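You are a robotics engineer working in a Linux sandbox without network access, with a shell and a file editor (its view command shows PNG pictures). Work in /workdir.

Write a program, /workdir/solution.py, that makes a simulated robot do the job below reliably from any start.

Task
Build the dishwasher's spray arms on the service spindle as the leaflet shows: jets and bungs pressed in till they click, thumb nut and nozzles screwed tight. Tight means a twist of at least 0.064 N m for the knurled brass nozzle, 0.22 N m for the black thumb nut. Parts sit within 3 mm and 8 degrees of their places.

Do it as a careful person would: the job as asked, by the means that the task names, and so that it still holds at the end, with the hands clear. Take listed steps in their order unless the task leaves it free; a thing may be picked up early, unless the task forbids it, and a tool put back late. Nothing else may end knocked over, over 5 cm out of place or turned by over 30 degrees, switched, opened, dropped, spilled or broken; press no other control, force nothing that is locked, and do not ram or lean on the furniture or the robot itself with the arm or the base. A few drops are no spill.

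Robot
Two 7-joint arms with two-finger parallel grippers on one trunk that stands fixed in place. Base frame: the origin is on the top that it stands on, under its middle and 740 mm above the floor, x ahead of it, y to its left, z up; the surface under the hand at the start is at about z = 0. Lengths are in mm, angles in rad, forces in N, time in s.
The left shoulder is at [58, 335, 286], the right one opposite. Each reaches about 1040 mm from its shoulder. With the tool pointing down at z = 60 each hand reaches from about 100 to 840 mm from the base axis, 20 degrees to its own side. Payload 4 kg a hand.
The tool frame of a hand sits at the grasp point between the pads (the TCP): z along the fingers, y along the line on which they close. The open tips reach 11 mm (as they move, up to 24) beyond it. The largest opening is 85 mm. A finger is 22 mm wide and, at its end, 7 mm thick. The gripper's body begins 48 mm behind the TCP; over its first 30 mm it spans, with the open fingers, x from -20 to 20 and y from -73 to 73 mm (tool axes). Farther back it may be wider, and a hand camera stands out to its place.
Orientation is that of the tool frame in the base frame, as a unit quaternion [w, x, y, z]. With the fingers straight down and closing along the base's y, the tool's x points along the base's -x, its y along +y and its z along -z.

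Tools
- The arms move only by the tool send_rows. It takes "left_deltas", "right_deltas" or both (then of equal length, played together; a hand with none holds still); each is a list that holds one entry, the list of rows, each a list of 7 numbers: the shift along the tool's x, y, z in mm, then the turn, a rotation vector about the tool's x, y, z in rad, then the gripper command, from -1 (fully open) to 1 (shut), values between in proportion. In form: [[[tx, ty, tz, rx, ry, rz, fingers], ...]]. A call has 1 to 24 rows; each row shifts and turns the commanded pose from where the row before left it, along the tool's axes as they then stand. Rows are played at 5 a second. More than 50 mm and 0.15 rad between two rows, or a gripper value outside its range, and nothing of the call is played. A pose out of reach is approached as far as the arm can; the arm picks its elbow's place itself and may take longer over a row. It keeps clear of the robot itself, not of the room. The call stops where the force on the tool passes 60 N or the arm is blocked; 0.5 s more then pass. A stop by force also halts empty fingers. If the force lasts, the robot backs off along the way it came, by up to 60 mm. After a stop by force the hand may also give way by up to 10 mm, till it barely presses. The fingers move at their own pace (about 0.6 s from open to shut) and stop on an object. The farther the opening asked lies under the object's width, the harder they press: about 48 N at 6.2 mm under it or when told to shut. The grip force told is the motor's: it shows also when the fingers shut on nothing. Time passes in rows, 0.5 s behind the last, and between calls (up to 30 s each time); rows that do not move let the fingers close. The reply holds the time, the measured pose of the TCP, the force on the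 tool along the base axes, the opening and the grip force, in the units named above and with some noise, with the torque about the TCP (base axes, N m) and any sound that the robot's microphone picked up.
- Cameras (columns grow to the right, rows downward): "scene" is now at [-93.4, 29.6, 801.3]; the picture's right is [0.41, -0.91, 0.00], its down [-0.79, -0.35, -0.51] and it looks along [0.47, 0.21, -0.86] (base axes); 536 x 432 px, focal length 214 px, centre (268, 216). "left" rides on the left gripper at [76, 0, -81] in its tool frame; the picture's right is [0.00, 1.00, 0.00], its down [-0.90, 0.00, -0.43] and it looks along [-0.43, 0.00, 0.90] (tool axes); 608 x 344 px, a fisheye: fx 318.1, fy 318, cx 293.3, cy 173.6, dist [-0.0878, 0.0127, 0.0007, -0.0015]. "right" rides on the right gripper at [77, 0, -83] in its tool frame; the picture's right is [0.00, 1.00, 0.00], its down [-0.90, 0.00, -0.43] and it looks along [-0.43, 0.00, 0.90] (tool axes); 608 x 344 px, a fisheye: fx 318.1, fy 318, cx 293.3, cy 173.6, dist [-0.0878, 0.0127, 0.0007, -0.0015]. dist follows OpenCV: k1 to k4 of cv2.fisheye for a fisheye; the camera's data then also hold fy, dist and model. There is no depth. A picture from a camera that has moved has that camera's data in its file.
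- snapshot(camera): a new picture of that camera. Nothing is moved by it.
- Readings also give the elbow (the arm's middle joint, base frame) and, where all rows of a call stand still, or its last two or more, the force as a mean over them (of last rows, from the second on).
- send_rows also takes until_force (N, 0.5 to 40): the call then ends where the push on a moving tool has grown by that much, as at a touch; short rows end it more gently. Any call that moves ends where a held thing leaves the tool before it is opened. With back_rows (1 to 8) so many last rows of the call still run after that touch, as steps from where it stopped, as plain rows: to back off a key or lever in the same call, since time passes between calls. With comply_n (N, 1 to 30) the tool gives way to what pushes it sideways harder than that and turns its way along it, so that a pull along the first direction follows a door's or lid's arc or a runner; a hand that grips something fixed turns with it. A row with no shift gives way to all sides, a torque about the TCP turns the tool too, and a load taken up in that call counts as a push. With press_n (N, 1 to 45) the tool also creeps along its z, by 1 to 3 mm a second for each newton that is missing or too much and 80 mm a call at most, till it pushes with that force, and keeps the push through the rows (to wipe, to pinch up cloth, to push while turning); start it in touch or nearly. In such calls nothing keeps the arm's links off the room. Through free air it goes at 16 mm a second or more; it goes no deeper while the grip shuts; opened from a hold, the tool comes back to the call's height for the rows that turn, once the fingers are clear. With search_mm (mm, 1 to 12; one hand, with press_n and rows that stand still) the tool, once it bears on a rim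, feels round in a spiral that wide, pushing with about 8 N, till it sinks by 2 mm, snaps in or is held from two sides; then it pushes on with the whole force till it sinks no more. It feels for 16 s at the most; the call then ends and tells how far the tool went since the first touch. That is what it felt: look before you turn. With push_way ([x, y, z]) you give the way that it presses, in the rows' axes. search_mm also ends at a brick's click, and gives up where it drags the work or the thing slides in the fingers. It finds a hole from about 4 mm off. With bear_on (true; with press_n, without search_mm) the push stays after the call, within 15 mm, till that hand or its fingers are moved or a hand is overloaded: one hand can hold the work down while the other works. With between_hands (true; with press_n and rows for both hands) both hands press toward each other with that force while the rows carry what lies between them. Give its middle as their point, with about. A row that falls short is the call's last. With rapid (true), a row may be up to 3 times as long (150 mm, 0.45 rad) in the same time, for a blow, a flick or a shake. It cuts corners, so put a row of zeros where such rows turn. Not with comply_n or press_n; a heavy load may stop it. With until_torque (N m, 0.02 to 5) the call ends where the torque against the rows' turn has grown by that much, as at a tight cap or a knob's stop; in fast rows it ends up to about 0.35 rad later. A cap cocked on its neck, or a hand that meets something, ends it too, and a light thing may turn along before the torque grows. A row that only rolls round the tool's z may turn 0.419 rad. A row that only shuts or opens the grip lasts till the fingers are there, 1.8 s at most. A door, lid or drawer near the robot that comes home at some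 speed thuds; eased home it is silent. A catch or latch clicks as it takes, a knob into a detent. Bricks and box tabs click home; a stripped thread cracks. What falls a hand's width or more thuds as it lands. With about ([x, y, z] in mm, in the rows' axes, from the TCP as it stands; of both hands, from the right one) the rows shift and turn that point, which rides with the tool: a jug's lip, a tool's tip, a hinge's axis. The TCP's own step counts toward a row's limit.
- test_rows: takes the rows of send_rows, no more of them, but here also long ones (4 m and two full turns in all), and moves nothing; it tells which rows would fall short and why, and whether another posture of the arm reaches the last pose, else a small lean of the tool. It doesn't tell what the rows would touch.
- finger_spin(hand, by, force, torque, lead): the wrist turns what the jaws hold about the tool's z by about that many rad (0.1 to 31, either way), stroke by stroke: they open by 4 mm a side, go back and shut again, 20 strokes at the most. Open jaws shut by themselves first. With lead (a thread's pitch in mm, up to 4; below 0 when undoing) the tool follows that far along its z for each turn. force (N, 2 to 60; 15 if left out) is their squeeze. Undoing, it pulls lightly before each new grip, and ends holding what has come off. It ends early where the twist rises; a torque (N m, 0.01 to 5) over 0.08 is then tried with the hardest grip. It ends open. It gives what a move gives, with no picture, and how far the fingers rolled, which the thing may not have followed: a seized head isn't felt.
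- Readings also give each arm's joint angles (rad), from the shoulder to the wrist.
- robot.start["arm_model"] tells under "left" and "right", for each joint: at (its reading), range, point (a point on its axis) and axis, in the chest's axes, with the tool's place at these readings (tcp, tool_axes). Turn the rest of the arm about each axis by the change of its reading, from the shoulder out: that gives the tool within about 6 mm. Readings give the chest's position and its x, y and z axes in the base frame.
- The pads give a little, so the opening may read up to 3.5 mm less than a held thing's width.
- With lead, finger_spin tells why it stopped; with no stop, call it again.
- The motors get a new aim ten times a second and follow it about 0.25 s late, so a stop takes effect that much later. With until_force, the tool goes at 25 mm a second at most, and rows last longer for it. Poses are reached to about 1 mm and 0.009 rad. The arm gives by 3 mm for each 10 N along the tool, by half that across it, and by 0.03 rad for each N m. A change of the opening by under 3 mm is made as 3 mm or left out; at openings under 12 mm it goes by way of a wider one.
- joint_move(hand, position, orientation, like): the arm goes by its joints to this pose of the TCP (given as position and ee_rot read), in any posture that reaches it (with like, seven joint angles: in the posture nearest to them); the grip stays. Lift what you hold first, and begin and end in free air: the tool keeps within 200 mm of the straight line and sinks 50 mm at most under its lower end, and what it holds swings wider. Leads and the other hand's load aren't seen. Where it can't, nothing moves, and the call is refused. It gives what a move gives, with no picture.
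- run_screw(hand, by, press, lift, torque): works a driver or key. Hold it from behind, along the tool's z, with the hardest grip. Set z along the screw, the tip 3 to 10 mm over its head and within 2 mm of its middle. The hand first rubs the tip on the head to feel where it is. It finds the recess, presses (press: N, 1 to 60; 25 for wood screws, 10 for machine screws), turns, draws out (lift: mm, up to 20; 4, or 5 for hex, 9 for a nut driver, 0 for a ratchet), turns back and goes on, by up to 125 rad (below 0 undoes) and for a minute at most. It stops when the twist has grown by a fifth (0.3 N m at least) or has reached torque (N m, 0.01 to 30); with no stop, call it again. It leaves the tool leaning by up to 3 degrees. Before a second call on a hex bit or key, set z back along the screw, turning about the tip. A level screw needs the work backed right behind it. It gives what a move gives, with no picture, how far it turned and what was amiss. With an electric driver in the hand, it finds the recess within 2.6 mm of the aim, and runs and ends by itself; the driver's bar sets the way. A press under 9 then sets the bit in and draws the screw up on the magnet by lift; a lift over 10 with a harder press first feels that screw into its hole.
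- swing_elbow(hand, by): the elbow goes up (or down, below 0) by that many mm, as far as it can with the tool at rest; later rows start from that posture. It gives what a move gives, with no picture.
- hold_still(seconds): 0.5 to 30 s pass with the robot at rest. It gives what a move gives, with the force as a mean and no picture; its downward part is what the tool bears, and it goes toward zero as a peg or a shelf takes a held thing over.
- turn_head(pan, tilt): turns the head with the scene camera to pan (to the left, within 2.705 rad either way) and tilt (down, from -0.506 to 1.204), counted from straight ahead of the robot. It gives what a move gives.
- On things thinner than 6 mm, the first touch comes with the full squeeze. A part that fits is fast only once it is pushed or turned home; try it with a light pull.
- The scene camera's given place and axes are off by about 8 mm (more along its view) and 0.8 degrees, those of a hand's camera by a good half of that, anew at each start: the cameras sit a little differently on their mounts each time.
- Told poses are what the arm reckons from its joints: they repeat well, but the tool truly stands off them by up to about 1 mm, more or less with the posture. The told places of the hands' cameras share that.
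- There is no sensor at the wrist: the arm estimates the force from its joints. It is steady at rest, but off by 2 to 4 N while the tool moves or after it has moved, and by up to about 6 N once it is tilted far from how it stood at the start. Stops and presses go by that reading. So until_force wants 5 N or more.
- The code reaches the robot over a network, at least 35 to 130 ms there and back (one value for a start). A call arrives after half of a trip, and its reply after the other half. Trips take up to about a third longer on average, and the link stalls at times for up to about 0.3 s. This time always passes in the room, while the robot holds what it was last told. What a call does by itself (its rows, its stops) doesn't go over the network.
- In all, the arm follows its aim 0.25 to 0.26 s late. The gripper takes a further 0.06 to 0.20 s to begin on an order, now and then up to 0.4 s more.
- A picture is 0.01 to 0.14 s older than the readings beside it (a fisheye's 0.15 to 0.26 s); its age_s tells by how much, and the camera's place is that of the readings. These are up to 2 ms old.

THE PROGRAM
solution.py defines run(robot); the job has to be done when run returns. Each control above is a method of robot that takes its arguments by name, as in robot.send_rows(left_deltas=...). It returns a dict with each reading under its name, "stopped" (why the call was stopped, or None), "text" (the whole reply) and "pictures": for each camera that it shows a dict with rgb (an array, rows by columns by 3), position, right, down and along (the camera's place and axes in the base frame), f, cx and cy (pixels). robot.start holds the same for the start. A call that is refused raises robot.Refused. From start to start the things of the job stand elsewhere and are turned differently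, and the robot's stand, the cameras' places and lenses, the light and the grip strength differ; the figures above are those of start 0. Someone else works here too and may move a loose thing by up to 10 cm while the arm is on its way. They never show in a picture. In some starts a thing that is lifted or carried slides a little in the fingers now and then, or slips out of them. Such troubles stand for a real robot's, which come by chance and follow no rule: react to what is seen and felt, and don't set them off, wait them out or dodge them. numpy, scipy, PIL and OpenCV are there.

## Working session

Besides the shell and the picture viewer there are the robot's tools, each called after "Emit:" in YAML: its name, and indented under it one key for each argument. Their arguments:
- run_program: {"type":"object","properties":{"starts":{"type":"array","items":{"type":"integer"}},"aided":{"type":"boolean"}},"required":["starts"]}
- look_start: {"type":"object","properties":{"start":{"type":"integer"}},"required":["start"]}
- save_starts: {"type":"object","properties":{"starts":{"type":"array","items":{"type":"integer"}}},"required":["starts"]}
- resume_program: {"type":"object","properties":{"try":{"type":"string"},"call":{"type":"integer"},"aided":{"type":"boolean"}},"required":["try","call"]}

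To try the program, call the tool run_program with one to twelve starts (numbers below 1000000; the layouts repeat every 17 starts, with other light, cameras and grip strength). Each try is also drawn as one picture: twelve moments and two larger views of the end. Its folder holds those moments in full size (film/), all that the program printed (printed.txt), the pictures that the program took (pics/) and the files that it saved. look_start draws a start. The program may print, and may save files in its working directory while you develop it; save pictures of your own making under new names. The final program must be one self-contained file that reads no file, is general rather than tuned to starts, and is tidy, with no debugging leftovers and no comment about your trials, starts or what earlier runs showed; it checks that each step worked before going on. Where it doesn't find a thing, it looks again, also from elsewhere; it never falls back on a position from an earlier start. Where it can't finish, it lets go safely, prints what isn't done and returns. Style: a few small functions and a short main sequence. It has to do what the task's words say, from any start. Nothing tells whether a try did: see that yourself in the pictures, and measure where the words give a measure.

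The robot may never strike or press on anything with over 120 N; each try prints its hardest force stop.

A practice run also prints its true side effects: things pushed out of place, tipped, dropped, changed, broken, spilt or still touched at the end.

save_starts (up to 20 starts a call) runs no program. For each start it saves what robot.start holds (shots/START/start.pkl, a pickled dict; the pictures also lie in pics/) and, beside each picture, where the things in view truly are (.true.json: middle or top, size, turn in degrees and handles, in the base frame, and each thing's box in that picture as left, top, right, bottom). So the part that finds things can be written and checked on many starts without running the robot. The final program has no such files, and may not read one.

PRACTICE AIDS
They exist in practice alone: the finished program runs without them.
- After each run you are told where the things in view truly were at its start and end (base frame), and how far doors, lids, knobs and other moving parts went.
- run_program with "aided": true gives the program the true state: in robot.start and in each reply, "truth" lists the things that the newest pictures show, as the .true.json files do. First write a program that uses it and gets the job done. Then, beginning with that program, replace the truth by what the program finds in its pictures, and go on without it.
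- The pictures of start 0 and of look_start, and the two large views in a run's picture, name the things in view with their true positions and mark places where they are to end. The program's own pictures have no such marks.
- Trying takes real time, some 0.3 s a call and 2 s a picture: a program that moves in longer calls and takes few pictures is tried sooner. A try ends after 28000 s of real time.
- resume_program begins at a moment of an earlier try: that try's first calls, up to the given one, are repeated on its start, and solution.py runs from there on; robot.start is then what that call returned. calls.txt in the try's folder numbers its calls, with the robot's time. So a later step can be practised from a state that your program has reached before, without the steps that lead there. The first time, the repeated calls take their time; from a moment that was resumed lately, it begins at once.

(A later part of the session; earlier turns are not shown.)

```bash
cd /workdir; cat src/a_geom.py src/b_arm.py src/b_kinds.py
```

```text
"""Builds the dishwasher's spray arm set on the service spindle.

Lengths are in mm, angles in degrees unless they belong to joints, poses are 4 x 4 matrices.
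A part's own frame has its origin in the middle of its lower end and z along its axis.
"""
import re
import time
from contextlib import suppress
from dataclasses import dataclass, replace
from functools import lru_cache, partial
from itertools import islice, product

import cv2
import numpy as np
from scipy import ndimage
from scipy.spatial.transform import Rotation

UP = np.array([0.0, 0.0, 1.0])


class Setback(Exception):
    """A step did not work out; it may be tried again."""


class Refusal(Setback):
    """The robot did not take an order."""


class Misplaced(Setback):
    """A part that was let go does not sit where it should."""


# ---------------------------------------------------------------- poses and solids

def shift(x=0.0, y=0.0, z=0.0):
    pose = np.eye(4)
    pose[:3, 3] = x, y, z
    return pose


def turn(axis, degrees):
    pose = np.eye(4)
    i, j = {"x": (1, 2), "y": (2, 0), "z": (0, 1)}[axis]
    c, s = np.cos(np.radians(degrees)), np.sin(np.radians(degrees))
    pose[i, i], pose[i, j], pose[j, i], pose[j, j] = c, -s, s, c
    return pose


def frame(position, rotation):
    pose = np.eye(4)
    pose[:3, :3], pose[:3, 3] = rotation, position
    return pose


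def apply(pose, points):
    return np.asarray(points, float) @ np.swapaxes(pose[..., :3, :3], -1, -2) + (
        pose[..., None, :3, 3] if pose.ndim > 2 else pose[:3, 3])


def unit(vector):
    return vector / (np.linalg.norm(vector, axis=-1, keepdims=True) + 1e-12)


def heading(vector):
    return np.degrees(np.arctan2(vector[1], vector[0]))


def angle(a, b):
    return np.degrees(np.arccos(np.clip(unit(a) @ unit(b), -1, 1)))


inv = np.linalg.inv
DOWN = turn("y", 180)
CAMERA_AHEAD = turn("x", 180)


def box(x, y, z):
    """A solid is (pose of its middle, half sizes, radius by which it is rounded about z)."""
    return shift(*np.mean([x, y, z], 1)), np.abs(np.diff([x, y, z]).ravel()) / 2, 0.0


def rod(radius, z):
    return shift(z=np.mean(z)), np.array([0, 0, (z[1] - z[0]) / 2]), radius


def placed(pose, solids):
    return [(pose @ middle, half, radius) for middle, half, radius in solids]


def clearance(balls, solids):
    """The least gap between balls (rows of x, y, z, radius) and solids, told up to 30 mm."""
    balls = balls.reshape(-1, 4)
    low, high = (balls[:, :3] - balls[:, 3:]).min(0), (balls[:, :3] + balls[:, 3:]).max(0)
    least = 30.0
    for middle, half, radius in solids:
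        span = np.abs(middle[:3, :3]) @ (half + [radius, radius, 0]) + least
        if (middle[:3, 3] + span < low).any() or (middle[:3, 3] - span > high).any():
            continue
        d = np.abs((balls[:, :3] - middle[:3, 3]) @ middle[:3, :3]) - half
        side = np.hypot(*np.maximum(d[:, :2], 0).T) + np.minimum(d[:, :2].max(1), 0) - radius
        gap = np.hypot(np.maximum(side, 0), np.maximum(d[:, 2], 0)) + np.minimum(np.maximum(side, d[:, 2]), 0)
        least = min(least, (gap - balls[:, 3]).min())
    return least


def fill(x, y, z, radius):
    """Balls that fill a box."""
    steps = [np.linspace(a + radius, b - radius, int(np.ceil((b - a - 2 * radius) / (1.5 * radius))) + 1)
             if b - a > 2 * radius else [(a + b) / 2] for a, b in (x, y, z)]
    return np.array([[*p, radius] for p in product(*steps)])


def carried(poses, balls):
    points = apply(np.asarray(poses), balls[:, :3])
    return np.concatenate([points, np.broadcast_to(balls[:, 3:], points[..., :1].shape)], -1)


# ---------------------------------------------------------------- the arms

PAD = 11.0          # half the width of a finger
FULL = 85.0         # the widest opening
EFFORT = np.array([1, 1, 1, 1, 1.5, 1.5, 0.5])
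HAND = np.vstack([fill((-20, 20), (-44, 44), (-95, -46), 8), fill((-58, -30), (-20, 20), (-118, -76), 7),
                  fill((40, 100), (-16, 16), (-122, -77), 8), fill((-52, 85), (-52, 52), (-185, -130), 24),
                  [[0, 0, -122, 42], [0, 0, -200, 48], [0, 0, -250, 48]]])


def reach(opening):
    """How far the finger tips stand beyond the TCP."""
    return np.sqrt(57 ** 2 - (opening / 2 - 6) ** 2) - 32.8


@lru_cache(None)
def hand_balls(opening):
    """The hand as balls in the tool's frame."""
    y, z = opening / 2, reach(opening)
    link = [fill((-19, 19), (b - 16, b), (c - 8, c + 8), 8)
            for b, c in np.linspace((y + 30, z - 46), (67 + opening / 11, -64), 5)]
    finger = np.vstack([fill((-PAD, PAD), (y, y + 7), (z - 10, z), 1.75),
                        fill((-PAD, PAD), (y, y + 13.5), (z - 35, z - 7), 3.4),
                        fill((-16, 16), (y, y + 24), (z - 56, z - 33), 6), *link])
    return np.vstack([finger, finger * [1, -1, 1, 1], HAND])


class Arm:
    """One arm: its kinematics, its readings and its moves."""

    def __init__(self, robot, side):
        self.robot, self.side = robot, side
        model = robot.start["arm_model"][side]
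        points = np.array(model["point"]) + robot.start["chest position"]
        self.low, self.high = np.array(model["range"]).T
        self.shoulder = np.array([*points[0, :2], points[1, 2]])
        self.upper, self.fore = np.linalg.norm(points[[3, 5]] - points[[1, 3]], axis=1)
        self.hand = np.linalg.norm(np.add(model["tcp"], robot.start["chest position"]) - points[5])
        self.sign, along = np.ones(7), [UP, points[3] - points[1], points[5] - points[3], points[6] - points[5]]
        self.sign[::2] = np.sign(np.sum(np.array(model["axis"])[::2] * along, 1))
        self.lens = np.eye(4)
        self.rest = np.array([240, 700 * np.sign(self.shoulder[1]), 340])
        self.load = self.grip = self.held = self.origin = None
        self.clicks, self.aside = 0, np.zeros(3)
        self.read(robot.start)
        self.asked = FULL

    def read(self, reply):
        self.reply = reply
        w, x, y, z = reply[self.side + "_ee_rot"]
        self.pose = frame(reply[self.side + "_position"], Rotation.from_quat([x, y, z, w]).as_matrix())
        self.joints = np.array(reply[self.side + "_joint angles"])
        self.force = np.array(reply[self.side + "_force"])
        self.opening, self.squeeze = reply[self.side + "_opening"], reply[self.side + "_grasp_force"]
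        self.clicks += len(re.findall("heard:.*(snap|click)", reply.get("text", "")))
        empty = self.opening < 4 or self.squeeze < 3
        if self.load and (empty or self.opening < self.held - 3):
            thing, self.held = self.load, self.opening
            if empty:
                self.unload().gone = True
            raise Setback(f"the {thing.kind.name} slipped")
        return reply

    def do(self, control, **arguments):
        try:
            return self.read(getattr(self.robot, control)(**arguments))
        except self.robot.Refused as refusal:
            raise Refusal(str(refusal)) from refusal

    def unload(self):
        thing, self.load = self.load, None
        thing.pose = self.pose @ inv(self.grip)
        return thing

    @property
    def parked(self):
        return abs(self.pose[1, 3] - self.rest[1]) < 20 and self.pose[2, 3] > self.rest[2] - 20

    def forward(self, joints):
        """Elbow, wrist and tool pose for rows of joint angles."""
        q = np.atleast_2d(joints) * self.sign
        upper = Rotation.from_euler("ZYZ", q[:, :3])
        fore = upper * Rotation.from_euler("Y", q[:, 3:4])
        tool = fore * Rotation.from_euler("ZYZ", q[:, 4:] + [0, 0, np.pi])
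        elbow = self.shoulder + upper.apply(UP) * self.upper
        wrist = elbow + fore.apply(UP) * self.fore
        poses = np.tile(np.eye(4), (len(q), 1, 1))
        poses[:, :3, :3], poses[:, :3, 3] = tool.as_matrix(), wrist + tool.apply(UP) * self.hand
        return elbow, wrist, poses

    def postures(self, pose):
        """Joint angles for a tool pose, one row per elbow swivel and branch, and what each costs."""
        line = pose[:3, 3] - pose[:3, 2] * self.hand - self.shoulder
        far = np.linalg.norm(line)
        if not self.upper - self.fore + 1 < far < self.upper + self.fore - 12:
            return None
        swivel = np.radians(np.arange(-60, 61, 12.0))
        along = (self.upper ** 2 - self.fore ** 2 + far ** 2) / (2 * far)
        side = unit(np.cross(UP, line))
        out = np.outer(np.cos(swivel), np.cross(line / far, side)) + np.outer(np.sin(swivel), side)
        elbow = line / far * along + out * np.sqrt(self.upper ** 2 - along ** 2)
        z, fore = unit(elbow), unit(line - elbow)
        y = unit(np.cross(z, fore))
        bend = np.arccos(np.sum(z * fore, 1))
        first = zyz(np.stack([np.cross(y, z), y, z], 2))
        last = zyz(np.stack([np.cross(y, fore), y, fore], 1) @ pose[:3, :3] * [-1, -1, 1])
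        q = np.vstack([np.column_stack([a, bend, b]) for a in first for b in last]) * self.sign
        q = (q + np.pi) % (2 * np.pi) - np.pi
        room = np.minimum(q - self.low, self.high - q).min(1)
        cost = (np.tile(swivel, 4) ** 2 + 0.15 * q[:, 2] ** 2 + 0.1 * q[:, 4] ** 2
                + 8 * np.maximum(0.3 - room, 0) + 6 * np.maximum(0.35 - np.abs(q[:, 5]), 0))
        return q, np.where(room > 0.06, cost, np.inf)

    def posture(self, poses, start, gap=None):
        """The best joint angles at the first of some poses, such that the others follow smoothly."""
        found = [self.postures(pose) for pose in poses]
        if any(f is None for f in found):
            return None, np.inf
        q = np.array([f[0] for f in found])
        cost = np.max([f[1] for f in found], 0) + 0.35 * (np.abs(q[0] - start) * EFFORT).max(1)
        if len(poses) > 1:
            cost[np.abs(np.diff(q, axis=0)).max((0, 2)) > 0.7] = np.inf
        for best in np.argsort(cost)[:6]:
            if np.isfinite(cost[best]) and (gap is None or gap(self.link_balls(q[:, best])) > 8):
                return q[0, best], cost[best]
        return None, np.inf

    def raised(self, joints, height):
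        """The nearest posture with the tool higher by so much."""
        found = self.postures(shift(z=height) @ self.forward(joints)[2][0])
        if found is None:
            return joints
        far = np.abs(found[0] - joints).max(1) + np.isinf(found[1]) * 9
        return found[0][far.argmin()] if far.min() < 1.2 else joints

    def link_balls(self, joints):
        elbow, wrist, _ = self.forward(joints)
        points = np.concatenate([np.linspace((self.shoulder + elbow) / 2, elbow, 5), np.linspace(elbow, wrist, 7)])
        return np.concatenate([points, np.full(points[..., :1].shape, 52.0)], -1)

    def solids(self):
        """This arm as it stands, as an obstacle for the other."""
        elbow, wrist, poses = self.forward(self.joints)
        ends = [self.shoulder, elbow[0], wrist[0], poses[0, :3, 3]]
        return [(frame(a, Rotation.align_vectors([b - a], [UP])[0].as_matrix()) @ middle, half, radius)
                for a, b, wide in zip(ends, ends[1:], (70, 70, 105))
                for middle, half, radius in [rod(wide, (-50, np.linalg.norm(b - a) + 50))]]

    def send(self, rows, **options):
        fingers = 1 - 2 * self.asked / FULL
        rows = [[*map(float, row), float(fingers)] for row in rows]
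        return self.do("send_rows", **{self.side + "_deltas": [rows]}, **options)

    def rows_to(self, pose, step):
        way = inv(self.pose) @ pose
        spin = Rotation.from_matrix(way[:3, :3]).as_rotvec()
        n = int(np.ceil(max(np.linalg.norm(way[:3, 3]) / step, np.linalg.norm(spin) / 0.12, 1)))
        return [[*Rotation.from_rotvec(-spin * i / n).apply(way[:3, 3] / n), *spin / n] for i in range(n)]

    def glide(self, pose, step=30, **options):
        """Goes straight to a pose; tells whether it got there."""
        rows = self.rows_to(pose, step)
        for i in range(0, len(rows), 24):
            if self.send(rows[i:i + 24], **options)["stopped"]:
                return False
        return np.linalg.norm(self.pose[:3, 3] - pose[:3, 3]) < 2.5

    def nudge(self, way, step=10, **options):
        """Shifts the tool by a vector in the base frame."""
        return self.glide(shift(*way) @ self.pose, step, **options)

    def lower(self, pose):
        """Lets the tool down till it bears on something; tells how far above a pose that is."""
        for _ in range(4):
            height = self.pose[2, 3]
            if self.glide(pose, 4, until_force=8) or height - self.pose[2, 3] < 1:
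                break
        return self.pose[2, 3] - pose[2, 3]

    def press(self, force, rows=None, **options):
        """Pushes straight down."""
        rows = np.zeros((3, 6)) if rows is None else rows
        return self.send(rows, press_n=force, push_way=(-self.pose[2, :3]).tolist(), **options)

    def fingers(self, opening):
        self.asked = float(np.clip(opening, 0, FULL))
        self.send(np.zeros((1, 6)))

    def close_on(self, width, least):
        """Shuts the fingers no harder than carrying needs: a hard squeeze would fling a round part that slips."""
        for opening in np.arange(width - 2.5, least - 4, -3.2):
            self.fingers(opening)
            if self.squeeze > 10:
                return least < self.opening < width + 3
        return False

    def swing(self, start, end, pose=None, splits=4):
        """Follows the straight line between two sets of joint angles, in pieces that keep close to it."""
        line = self.forward(np.linspace(start, end, 9))[2]
        points, pose = line[:, :3, 3], line[-1] if pose is None else pose
        bulge = np.linalg.norm(points - np.linspace(points[0], points[-1], 9), axis=1).max()
        if not splits or bulge < 130 and points[:, 2].min() > points[[0, -1], 2].min() - 30:
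            x, y, z, w = Rotation.from_matrix(pose[:3, :3]).as_quat().tolist()
            with suppress(Refusal):
                if self.do("joint_move", hand=self.side, position=pose[:3, 3].tolist(),
                           orientation=[w, x, y, z], like=end.tolist())["stopped"]:
                    raise Setback(f"the {self.side} arm is held up")
                return
        if not splits:
            raise Setback(f"the {self.side} arm finds no way")
        self.swing(start, (start + end) / 2, None, splits - 1)
        self.swing((start + end) / 2, end, pose, splits - 1)


def zyz(m):
    """Both sets of z-y-z Euler angles of rotation matrices."""
    a = np.column_stack([np.arctan2(m[:, 1, 2], m[:, 0, 2]), np.arccos(np.clip(m[:, 2, 2], -1, 1)),
                         np.arctan2(m[:, 2, 1], -m[:, 2, 0])])
    return a, a * [1, -1, 1] + [np.pi, 0, np.pi]




# ---------------------------------------------------------------- the things of the job

@dataclass(eq=False)
class Kind:
    """A shape: convex pieces for the cameras, solids for the planner."""
    name: str
    colour: str
    pieces: list
    solids: list
    round: bool
    hold: float = 0     # how far above its foot the finger tips take it

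    def __post_init__(self):
        corners = np.vstack(self.pieces)
        low, high = corners.min(0), corners.max(0)
        self.size, self.middle = high - low, (low + high) / 2
        _, self.width, self.height = self.size
        self.balls = fill(*zip(low, high), min(high - low) / 2)
        self.span = np.linalg.norm(high - low) / 2


@dataclass(eq=False)
class Thing:
    kind: Kind
    pose: np.ndarray
    loose: bool = True
    views: tuple = ()   # the pictures taken since it came to lie here
    gone: bool = False  # it has to be looked for
    sure: bool = False  # it was looked for, and found where it had been

    @property
    def middle(self):
        return apply(self.pose, self.kind.middle)

    @property
    def solids(self):
        return placed(self.pose, self.kind.solids)

    def inside(self, point):
        """How far within a flat thing's outline a point lies."""
        return (self.kind.size / 2 - np.abs(apply(inv(self.pose), point)))[:2].min()


def turned(name, colour, hold, *pieces):
    """A round part; each piece is a list of (height, radius)."""
    a = np.radians(np.arange(0, 360, 15))
    corners = [np.vstack([np.column_stack([r * np.cos(a), r * np.sin(a), 0 * a + z]) for z, r in piece])
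               for piece in pieces]
    solids = [rod(max(r for _, r in piece), (piece[0][0], piece[-1][0])) for piece in pieces]
    return Kind(name, colour, corners, solids, True, hold)


def slab(name, colour, height, *quarter, hold=0):
    """A flat thing, from the corners of a quarter of its outline."""
    corners = np.array([(x * i, y * j, z) for x, y in quarter for i, j, z in product((1, -1), (1, -1), (0, height))], float)
    return Kind(name, colour, [corners], [box(*zip(corners.min(0), corners.max(0)))], False, hold)


RING = turned("bearing ring", "white", 1.5, [(0, 17), (9, 17)])
SLEEVE = turned("spacer sleeve", "white", 12, [(0, 12.5), (30, 12.5)])
NUT = turned("thumb nut", "black", 4, [(0, 17), (18, 17)])
JET = turned("jet", "blue", 9.5, [(0, 3), (1.5, 4.4), (8, 4.4)], [(8, 8), (19.3, 8), (23.4, 6)])
BUNG = turned("bung", "red", 10.5, [(0, 5), (1.5, 6.4), (9, 6.4)], [(9, 10.5), (22, 10.5)])
NOZZLE = turned("nozzle", "brass", 9, [(0, 2.6), (1.2, 3.8), (7, 3.8)], [(7, 9.4), (19.5, 9.4), (25, 4)])
WASH_ARM = slab("wash arm", "grey", 22, (0, 20.5), (157, 14), (162, 10), hold=4)
RINSE_ARM = slab("rinse arm", "grey", 14, (0, 13.5), (96, 9.8), (100, 6), hold=1.5)
BIG_BLOCK = slab("big block", "wood", 14, (87.5, 41.5))
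SMALL_BLOCK = slab("small block", "wood", 14, (42, 18))

PLATE = slab("stand", "grey", 8, (67.5, 162))
PLATE.pieces[0][:, 2] *= 0.8    # its bevelled edge shows a little below its top
SPINDLE = shift(-17.5)    # the spindle's foot in the plate's frame
PLATE.solids += placed(SPINDLE, [
    rod(22, (0, 20)), rod(15.5, (0, 28)), rod(6, (0, 118)), box((61, 73), (-18.5, 18.5), (0, 89)),
    *[s for j in (1, -1) for s in (box((61, 73), (j * 11.5, j * 18.5), (0, 100)),
                                   box((-16, 16), (j * 124, j * 154), (0, 37)),
                                   box((-23, 23), (j * 124, j * 136), (0, 51)))]])


@dataclass
class Seat:
    """A part's place on the spindle, with the heights that its foot passes on the way there."""
    kind: Kind
    rim: float          # it meets the spindle or its hole
    rest: float         # it sinks no farther by itself
    home: float         # it is pressed or screwed home
    x: float = 0
    y: float = 0
    heading: float = 0
    lead: float = 0     # of its thread
    twist: float = 0    # N m to tighten it with, well above what counts as tight
    part: Thing = None
    clicks: int = 0     # how many had been heard before the part came
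    turned: float = 0   # rad
    slides: int = 0

    def lowest(self, grip):
        """How low the part's foot gets while it is held."""
        return max(self.rest, self.rim + SKIM - grip.free_foot) if self.x or self.y else self.rest

    def pose(self, stand, height):
        return stand.pose @ SPINDLE @ shift(self.x, self.y, height) @ turn("z", self.heading)


def leaflet():
    return [Seat(RING, 118, 28, 28),
            Seat(WASH_ARM, 118, 37, 37, heading=90),
            *[Seat(JET, 59, 52, 51, y=y) for y in (45, -45, 80, -80, 113, -113)],
            *[Seat(BUNG, 59, 56, 50, y=y) for y in (146, -146)],
            Seat(SLEEVE, 118, 59, 59),
            Seat(RINSE_ARM, 118, 89, 89),
            Seat(NUT, 118, 112, 103, lead=1.5, twist=0.4),
            *[Seat(NOZZLE, 103, 99, 96, x=x, lead=1, twist=0.15) for x in (83, -83)]]
```

```bash
cd /workdir; cat src/c_scene.py src/d_vision.py src/e_find.py
```

```text
# ---------------------------------------------------------------- the room to move in

CELL = 8.0
CORNER = np.array([-140.0, -900.0, 0.0])
FLOOR = CORNER + CELL * np.stack(np.meshgrid(np.arange(130), np.arange(255), [0], indexing="ij"), -1)[:, :, 0]
TALLEST = 275       # nothing on the bench is taller than the leaflet
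ROBOT = placed(shift(), [rod(75, (0, 900))]) + [s for y in (330, -330) for s in placed(shift(60, y), [rod(62, (0, 345))])]
ROUGH = np.vstack([fill((-22, 22), (-72, 72), (-90, 24), 22), fill((-60, 102), (-24, 24), (-126, -74), 24),
                   HAND[HAND[:, 3] > 20]])


class Scene:
    """Known things as solids, and all else that stands on the bench as a field of distances."""

    def __init__(self, arms):
        self.arms, self.ready, self.things, self.lost, self.stand = arms, [], [], [], None
        self.margin, self.setbacks, self.dice = CELL / 2, 0, np.random.default_rng(0)
        self.set_clutter(np.full(FLOOR.shape[:2], TALLEST))

    def set_clutter(self, heights):
        self.heights = heights
        self.room = ndimage.distance_transform_edt(np.arange(0, TALLEST + 110, CELL) >= heights[..., None], CELL)

    @property
    def clicks(self):
        return sum(arm.clicks for arm in self.arms)

    def whim(self):
        """A random amount that grows with the setbacks of a step, so that it is not tried the same way again."""
        return self.dice.uniform(0, max(self.setbacks - 1, 0))

    @property
    def fixtures(self):
        """What stands up from the stand."""
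        return [s for thing in self.things if thing.kind.hold and not thing.loose for s in thing.solids] + (
            self.stand.solids[1:] if self.stand else [])

    def gap(self, balls, skip=None, more=()):
        balls = balls.reshape(-1, 4)
        room = ndimage.map_coordinates(self.room, (balls[:, :3] - CORNER).T / CELL, order=1, mode="nearest")
        solids = [s for thing in self.things if thing is not skip for s in thing.solids]
        return min((np.minimum(room - self.margin, balls[:, 2]) - balls[:, 3]).min(),
                   clearance(balls, [*solids, *ROBOT, *more]))

    def path_gap(self, arm, path):
        """The least gap of arm, hand and load along straight lines between sets of joint angles."""
        q = np.vstack([np.linspace(a, b, int(np.abs(b - a).max() / 0.08) + 2) for a, b in zip(path, path[1:])])
        hand = ROUGH if arm.load is None else np.vstack([ROUGH, carried(inv(arm.grip), arm.load.kind.balls)])
        balls = np.vstack([carried(arm.forward(q)[2], hand).reshape(-1, 4), arm.link_balls(q).reshape(-1, 4)])
        return self.gap(balls, arm.load, [s for other in self.arms if other is not arm for s in other.solids()])

    def route(self, arm, goal):
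        start = arm.joints
        paths = [[start, goal]]
        for height in (80, 160, 260):
            paths += [[start, arm.raised((start + goal) / 2, height), goal],
                      [start, arm.raised(start, height), arm.raised(goal, height), goal]]
        for spread in np.linspace(0.2, 0.9, 150):
            via = np.clip((start + goal) / 2 + self.dice.normal(0, spread, 7), arm.low + 0.2, arm.high - 0.2)
            paths.append([start, paths[4][1], via, paths[4][2], goal])
        need = min(22, self.path_gap(arm, [start, start]) - 3, self.path_gap(arm, [goal, goal]) - 3)
        gaps = []
        for path in paths:
            gaps.append(self.path_gap(arm, path))
            if gaps[-1] > need:
                return path
        if max(gaps) < 3:
            raise Setback(f"no free way for the {arm.side} arm")
        return paths[np.argmax(gaps)]

    def travel(self, arm, pose, joints):
        """Takes the tool through free air to a pose."""
        path = self.route(arm, joints)
        for a, b in zip(path, path[1:]):
            arm.swing(a, b, pose if b is joints else None)

    def visit(self, arm, poses):
        """Goes to the handiest of some poses; tells whether there was one."""
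        others = [s for other in self.arms if other is not arm for s in other.solids()]
        gap = partial(self.gap, skip=arm.load, more=others)
        plans = [(*arm.posture([pose], arm.joints, gap), pose) for pose in poses if gap(carried(pose, ROUGH)) > 15]
        joints, cost, pose = min(plans, key=lambda plan: plan[1] + self.whim(), default=(None, np.inf, None))
        if joints is not None:
            self.travel(arm, pose, joints)
        return joints is not None

    def use(self, arm):
        """Makes room for one arm."""
        for other in self.arms:
            if other is not arm:
                self.park(other)

    def park(self, arm):
        if not arm.parked:
            if not self.visit(arm, [shift(*arm.rest) @ turn("z", a) @ CAMERA_AHEAD for a in range(0, 360, 30)]):
                raise Setback(f"the {arm.side} arm cannot draw back")


# ---------------------------------------------------------------- pictures

MIRRORING = ("grey", "white", "black")      # the sides of such things take on the green of the bench


def ramp(value, none, full):
    return np.clip((value - none) / (full - none), 0, 1)


class View:
    """A hand camera's picture, with its colours taken relative to the green of the bench."""

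    def __init__(self, arm, picture):
        self.arm = arm
        self.mount = frame(picture["position"], np.transpose([picture[k] for k in ("right", "down", "along")]))
        self.focal, self.centre = np.array([picture["f"], picture["fy"]]), np.array([picture["cx"], picture["cy"]])
        self.bend = [*picture["dist"][::-1], 1]
        rgb = cv2.GaussianBlur(picture["rgb"].astype(np.float32), (0, 0), 0.6)
        self.seen = cv2.erode(self.free_field(rgb), np.ones((7, 7), np.uint8), borderValue=0).astype(np.float32)
        red, green, blue = cv2.split(rgb / self.bench_colour(rgb[self.seen > 0]))
        self.light = (red + green + blue) / 3
        self.purple = ((red + blue) / 2 - green) / (self.light + 0.1)
        self.warm = (red - blue) / (self.light + 0.1)
        bench = (1 - self.share("any")) * self.seen
        self.light /= (cv2.blur(self.light * bench, (61, 61)) + 0.03) / (cv2.blur(bench, (61, 61)) + 0.03)

    def free_field(self, rgb):
        """The pixels inside the lens circle that the fingers leave free."""
        free = np.ones(rgb.shape[:2], np.uint8)
        _, labels = cv2.connectedComponents((cv2.blur(rgb, (3, 3)).max(2) < 6).astype(np.uint8))
        free[np.isin(labels, labels[[0, 0, -1, -1], [0, -1, 0, -1]]) & (labels > 0)] = 0
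        balls = carried(self.arm.pose, hand_balls(round(self.arm.opening))[:-len(HAND)])
        sizes = (balls[:, 3] + 4) * self.focal[0] / np.linalg.norm(balls[:, :3] - self.pose[:3, 3], axis=1)
        for (u, v), size in zip(self.project(balls[:, :3]), sizes):
            cv2.circle(free, (int(u), int(v)), int(size), 0, -1)
        return free

    def hide(self, solids):
        """Leaves out of the picture what some solids cover."""
        a = np.radians(np.arange(22.5, 360, 45))
        ring = np.column_stack([np.cos(a), np.sin(a), 0 * a])
        for middle, half, radius in solids:
            corners = (np.array(list(product((-1, -0.5, 0, 0.5, 1), (-1, 1), (-1, 1))))[:, None] * half + ring * (radius + 1.5))
            pixels = self.project(apply(middle, corners.reshape(-1, 3)))
            cv2.fillConvexPoly(self.seen, cv2.convexHull(pixels.astype(np.int32)), 0)

    @staticmethod
    def bench_colour(pixels):
        pixels = pixels[::5] + 1
        tint = pixels / pixels[:, 1:2]
        green = (pixels[:, 1] > 45) & (tint[:, 0] < 1.03) & (tint[:, 2] < 0.95) & (tint[:, 0] + tint[:, 2] < 1.8)
        if green.sum() < 200:
            return np.float32([125, 138, 107])
        return np.median(tint[green], 0) * np.percentile(pixels[green, 1], 70).astype(np.float32)

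    @property
    def pose(self):
        return self.mount @ self.arm.lens

    def project(self, points):
        pose = self.pose
        local = (points - pose[:3, 3]) @ pose[:3, :3]
        out = np.hypot(local[..., 0], local[..., 1]) + 1e-9
        tilt = np.minimum(np.arctan2(out, local[..., 2]), 1.5)
        return local[..., :2] * (tilt * np.polyval(self.bend, tilt ** 2) / out)[..., None] * self.focal + self.centre

    def share(self, colour):
        """How well each pixel has a colour, from 0 to 1."""
        purple, warm, light = self.purple, self.warm, self.light
        if colour == "blue":
            return ramp(-warm, 0.25, 0.7)
        if colour == "red":
            return ramp(purple, 0.22, 0.42) * ramp(warm, 0.2, 0.6)
        if colour == "brass":
            return ramp(warm - 3 * purple, 0.25, 0.85)
        if colour == "wood":
            return ramp(warm, 0.2, 0.5)
        if colour == "any":
            return np.maximum(ramp(purple, 0.02, 0.11), ramp(np.abs(warm), 0.2, 0.5))
        plain = ramp(np.abs(warm), 0.5, 0.3)
        if colour == "black":
            return ramp(cv2.blur(purple, (3, 3)), 0.025, 0.09) * plain * ramp(light, 1, 0.7)
        return ramp(purple, 0.05, 0.125) * (plain * ramp(light, 0.8, 1.5) if colour == "white" else 1)


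def sample(image, pixels):
    return cv2.remap(image, pixels.astype(np.float32), None, cv2.INTER_LINEAR)


def outline(view, kind, pose):
    """Points on a thing's silhouette, their pixels, and the way out of it there."""
    eye, hulls, found = view.pose[:3, 3], [], []
    for piece in kind.pieces:
        corners = apply(pose, piece)
        if kind.colour in MIRRORING and abs(pose[2, 2]) > 0.8:
            corners = corners[(piece[:, 2] > 0) == (pose[2, 2] > 0)]
        flat = ((corners - eye)[:, :2] * eye[2] / (eye[2] - corners[:, 2:])).astype(np.float32)
        order = cv2.convexHull(flat, returnPoints=False).ravel()
        hulls.append(np.column_stack([corners, flat])[[*order, order[0]]])
    for hull in hulls:
        along = np.append(0, np.linalg.norm(np.diff(hull[:, 3:], axis=0), axis=1).cumsum())
        stops = np.linspace(0, along[-1], int(min(along[-1] / 1.5, 150)), endpoint=False)
        points = np.column_stack([np.interp(stops, along, column) for column in hull.T])
        pixels = view.project(points[:, :3])
        ways = unit(np.roll(pixels, -1, 0) - np.roll(pixels, 1, 0))[:, ::-1] * [-1, 1]
        outer = [all(cv2.pointPolygonTest(other[:, 3:].astype(np.float32), point[3:].tolist(), False) < 0
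                     for other in hulls if other is not hull) for point in points]
        found.append(np.column_stack([points[:, :3], pixels, ways])[outer])
    return np.split(np.vstack(found), [3, 5], 1)


def edges(view, share, kind, pose, within):
    """For the visible points of the silhouette: how far out the picture's edge lies, and how clear it is."""
    points, pixels, ways = outline(view, kind, pose)
    steps = np.arange(-within - 3, within + 3.1, 0.25)
    lines = pixels[:, None] + ways[:, None] * steps[:, None]
    seen = sample(view.seen, lines[:, len(steps) // 2 + np.array([-8, 8])]).min(1) > 0.99
    slope = np.arange(-12, 13) * np.exp(-(np.arange(-12, 13) / 6.5) ** 2)
    drop = -ndimage.correlate1d(sample(share, lines), slope / slope[13:].sum())[:, 12:-12]
    drop *= sample(view.seen, lines)[:, 12:-12]
    best = (drop * (1 - 0.4 * (steps[12:-12] / within) ** 2)).argmax(1)
    return points[seen], ways[seen], steps[12:-12][best][seen], drop[np.arange(len(best)), best][seen], seen.mean()


def match(kind, pose, shares):
    """How clearly a thing shows at a pose, from 0 to 1; shares holds the colour's share for each view."""
    clear, weights, most = [], [], 0
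    for view, share in shares.items():
        ray = view.pose[:3, 3] - pose[:3, 3]
        zoom = max(0.75 * view.focal[0] / np.linalg.norm(ray), 1)
        _, _, miss, drop, seen = edges(view, share, kind, pose, round(5 * zoom) / 2)
        most = max(most, seen if kind.round else 1)
        if len(miss) > 10:
            glare = np.clip(np.median(miss) / zoom, -1.25, 0.5)
            clear += list(ramp(drop, 0.1, 0.65) * np.exp(-(miss / zoom - glare) ** 2))
            weights += [unit(ray)[2] ** 2 / (ray @ ray)] * len(miss)
    return np.average(clear, weights=weights) * min(0.3 + most, 1) if len(clear) > 15 else 0.0


def fit(kind, pose, shares, within=(6, 3, 1.5), roam=50, rise=0.1, lean=0.2, lens_of=None):
    """Lays a thing's silhouette on the edges in the pictures, searching so many mm to either side.

    roam, rise and lean tell how far its place, height and tilt may give.
    With lens_of, that arm's camera mount is fitted too.
    """
    lens = [8, 8, 8, 0.02, 0.02, 0.02] if lens_of else [1e-6] * 6
    stiff = np.array([roam, roam, rise, np.radians(lean), np.radians(lean), roam / 100, *lens, 1]) ** -2.0
    total = np.zeros(13)
    for span in within:
        middle, rows, misses, clear = apply(pose, kind.middle), [], [], []
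        for view, share in shares.items():
            eye, axes = view.pose[:3, 3], view.pose[:3, :3]
            width = round(max(span * view.focal[0] / np.linalg.norm(eye - middle), 2))
            points, ways, miss, drop, _ = edges(view, share, kind, pose, width)
            slope = np.einsum("nkj,nj->nk", view.project(points[:, None] + np.eye(3)) - view.project(points)[:, None], ways)
            rows.append(np.column_stack([slope, np.cross(points - middle, slope), -slope @ axes,
                                         -np.cross(points - eye, slope) @ axes, np.ones(len(points))]))
            misses.append(miss)
            clear.append(ramp(drop, 0.15, 0.6))
        rows, misses, clear = np.vstack(rows), np.concatenate(misses) - total[12], np.concatenate(clear)
        step = np.zeros(13)
        for tolerance in span * np.array([2, 1, 0.6, 0.4, 0.4]):
            weights = clear / (1 + ((misses - rows @ step) / tolerance) ** 2) ** 2
            step = np.linalg.solve(rows.T * weights @ rows + np.diag(stiff), rows.T @ (weights * misses) - stiff * total)
        total += step
        pose = frame(middle + step[:3], Rotation.from_rotvec(step[3:6]).as_matrix()) @ shift(*-middle) @ pose
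        if lens_of:
            lens_of.lens = lens_of.lens @ frame(step[6:9], Rotation.from_rotvec(step[9:12]).as_matrix())
    return pose


# ---------------------------------------------------------------- finding things

PLAN = np.stack(np.meshgrid(np.arange(-20, 760, 2.0), np.arange(-800, 1100, 2.0), [0], indexing="ij"), -1)[:, :, 0]


def plan_of(kind, views):
    """Where on the bench a kind's colour lies, as seen from above."""
    total, weights, level = np.zeros(PLAN.shape[:2], np.float32), 0.02, PLAN + UP * (kind.height if kind.colour in MIRRORING else 11)
    for view in views:
        pixels = view.project(level)
        weight = sample(view.seen, pixels) * unit(view.pose[:3, 3] - level)[..., 2].astype(np.float32) ** 4
        total, weights = total + weight * sample(view.share(kind.colour), pixels), weights + weight
    return total / weights


def spots(kind, plan, least=0.15):
    """Places (x, y, heading) at which a plan looks like a kind's footprint, best first."""
    size, scores = int(kind.span / 2) + 9, []
    headings = [0] if kind.round else np.arange(-90, 90, 5)
    for a in headings:
        body = np.zeros((2 * size + 1,) * 2, np.uint8)
        corners = apply(turn("z", a), np.vstack(kind.pieces))[:, 1::-1] / 2 + size
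        cv2.fillConvexPoly(body, cv2.convexHull(corners.round().astype(np.int32)), 1)
        away = ndimage.distance_transform_edt(1 - body)
        rim = (away > 2) & (away < 7)
        scores.append(cv2.filter2D(plan, -1, body / body.sum() - rim / rim.sum()))
    best = np.max(scores, 0)
    peaks = np.argwhere((best == ndimage.maximum_filter(best, int(kind.width / 2))) & (best > least))
    return [(*PLAN[i, j, :2], headings[np.argmax([score[i, j] for score in scores])])
            for i, j in sorted(peaks, key=lambda peak: -best[tuple(peak)])]


def lying(kind, x, y, floor, a):
    """A round part on its side with its head towards a; its own x points up."""
    return shift(x, y, floor + kind.width / 2) @ turn("z", a + 180) @ turn("y", -90) @ shift(z=-kind.height / 2)


def rolled_up(pose):
    """A round part's pose, turned about its axis so that its own x points up as far as it can."""
    return pose @ turn("z", heading(pose[2]))


def rests(kind, x, y, floor, a):
    """The ways a thing may have come to rest at a place."""
    poses = [shift(x, y, floor) @ turn("z", a)]
    if kind.round:
        poses += [lying(kind, x, y, floor, a) for a in range(0, 360 if len(kind.pieces) > 1 else 180, 45)]
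    if kind.round and len(kind.pieces) > 1:
        poses.append(shift(x, y, floor + kind.height) @ DOWN)
    return poses


def clearest(views, colour, point, count=4):
    """The views that show a point best, each with its share of a colour."""
    rays = {view: view.pose[:3, 3] - point for view in views if sample(view.seen, view.project(point[None, None]))[0, 0]}
    ranked = sorted(rays, key=lambda view: np.linalg.norm(rays[view]) / unit(rays[view])[2])
    return {view: view.share(colour) for view in ranked[:count]}


def right_way_round(kind, pose, views):
    """A lying part's pose or its reverse, whichever the pictures favour one by one."""
    reverse = pose @ shift(z=kind.height) @ turn("x", 180)
    singles = [{view: share} for view, share in clearest(views, kind.colour, pose[:3, 3], 6).items()]
    return max(pose, reverse, key=lambda p: sum(match(kind, fit(kind, p, one, (4, 3, 1.5)), one) for one in singles))


def unlikely(kind, pose):
    """Tells whether a part stands on its head or on a narrow rim."""
    return pose[2, 2] < (0.5 if kind.height < 0.6 * kind.width else -0.8)


def identify(kind, views, spot, things):
    """The best pose for a thing of a kind near a spot, and how clearly it shows there."""
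    x, y, a = spot
    shares = clearest(views, kind.colour, np.array([x, y, 11.0]), 4 if kind.round else 8)
    if not shares:
        return None, 0
    under = [(thing.kind.height, thing.inside([x, y, 0])) for thing in things if not thing.kind.hold]
    floors = [z for z, depth in under if depth > -3] + ([0] if all(depth < 10 for _, depth in under) else [])
    within = (6, 4, 3, 1.5) if kind.round else (14, 8, 4, 2, 1.5)
    poses = [fit(kind, pose, shares, within) for floor in floors for pose in rests(kind, x, y, floor, a)]
    scores = [match(kind, pose, shares) - 0.1 * unlikely(kind, pose) for pose in poses]
    pose, score = poses[np.argmax(scores)], max(scores)
    if not kind.round:
        return pose, score
    if len(kind.pieces) > 1 and abs(pose[2, 2]) < 0.5 and score > 0.3:
        pose = fit(kind, right_way_round(kind, pose, views), shares, (3, 1.5))
    leaning = fit(kind, pose, shares, (4, 3, 2, 1.5), rise=4, lean=20)
    if angle(leaning[:3, 2], pose[:3, 2]) > 10 and match(kind, leaning, shares) > score + 0.12:
        return rolled_up(leaning), match(kind, leaning, shares)
    return rolled_up(pose), score


def detect(kind, count, views, things, allowed):
    """Up to so many things of a kind that are none of the known things."""
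    def free(x, y, others):
        return clearance(np.array([x, y, 11, 3.0]), [s for t in others if t.loose or not kind.round or kind.colour in MIRRORING for s in t.solids]) > 0

    places = [spot for spot in spots(kind, plan_of(kind, views)) if allowed(*spot[:2]) and free(*spot[:2], things)]
    found = []
    for pose, score in sorted((identify(kind, views, spot, things) for spot in places[:count + 3]), key=lambda pair: -pair[1]):
        if score > 0.45 and len(found) < count and free(*apply(pose, kind.middle)[:2], found):
            found.append(Thing(kind, pose, kind.hold > 0, tuple(views)))
    return found


def covered(thing):
    """The cells of the bench under a thing and just around it."""
    local = np.abs(apply(inv(thing.pose), FLOOR + thing.middle * UP) - thing.kind.middle)
    return (local < thing.kind.size / 2 + 12).all(-1)


def clutter(views, things):
    """How high something may stand on each cell of the bench, leaving out the known things."""
    benches = {view: cv2.erode(np.uint8((cv2.blur(view.share("any"), (3, 3)) < 0.3) * view.seen), np.ones((5, 5)))
               for view in views}
    heights, standing = np.zeros(FLOOR.shape[:2]), np.ones(FLOOR.shape[:2], bool)
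    for thing in things:
        standing &= ~covered(thing)
    for z in np.arange(CELL / 2, TALLEST, CELL):
        for view, bench in benches.items():
            u, v = np.clip(view.project(FLOOR[standing] + UP * z), 0, np.subtract(bench.shape[::-1], 1)).astype(int).T
            standing[standing] = bench[v, u] == 0
        heights += standing * CELL
    return heights
```

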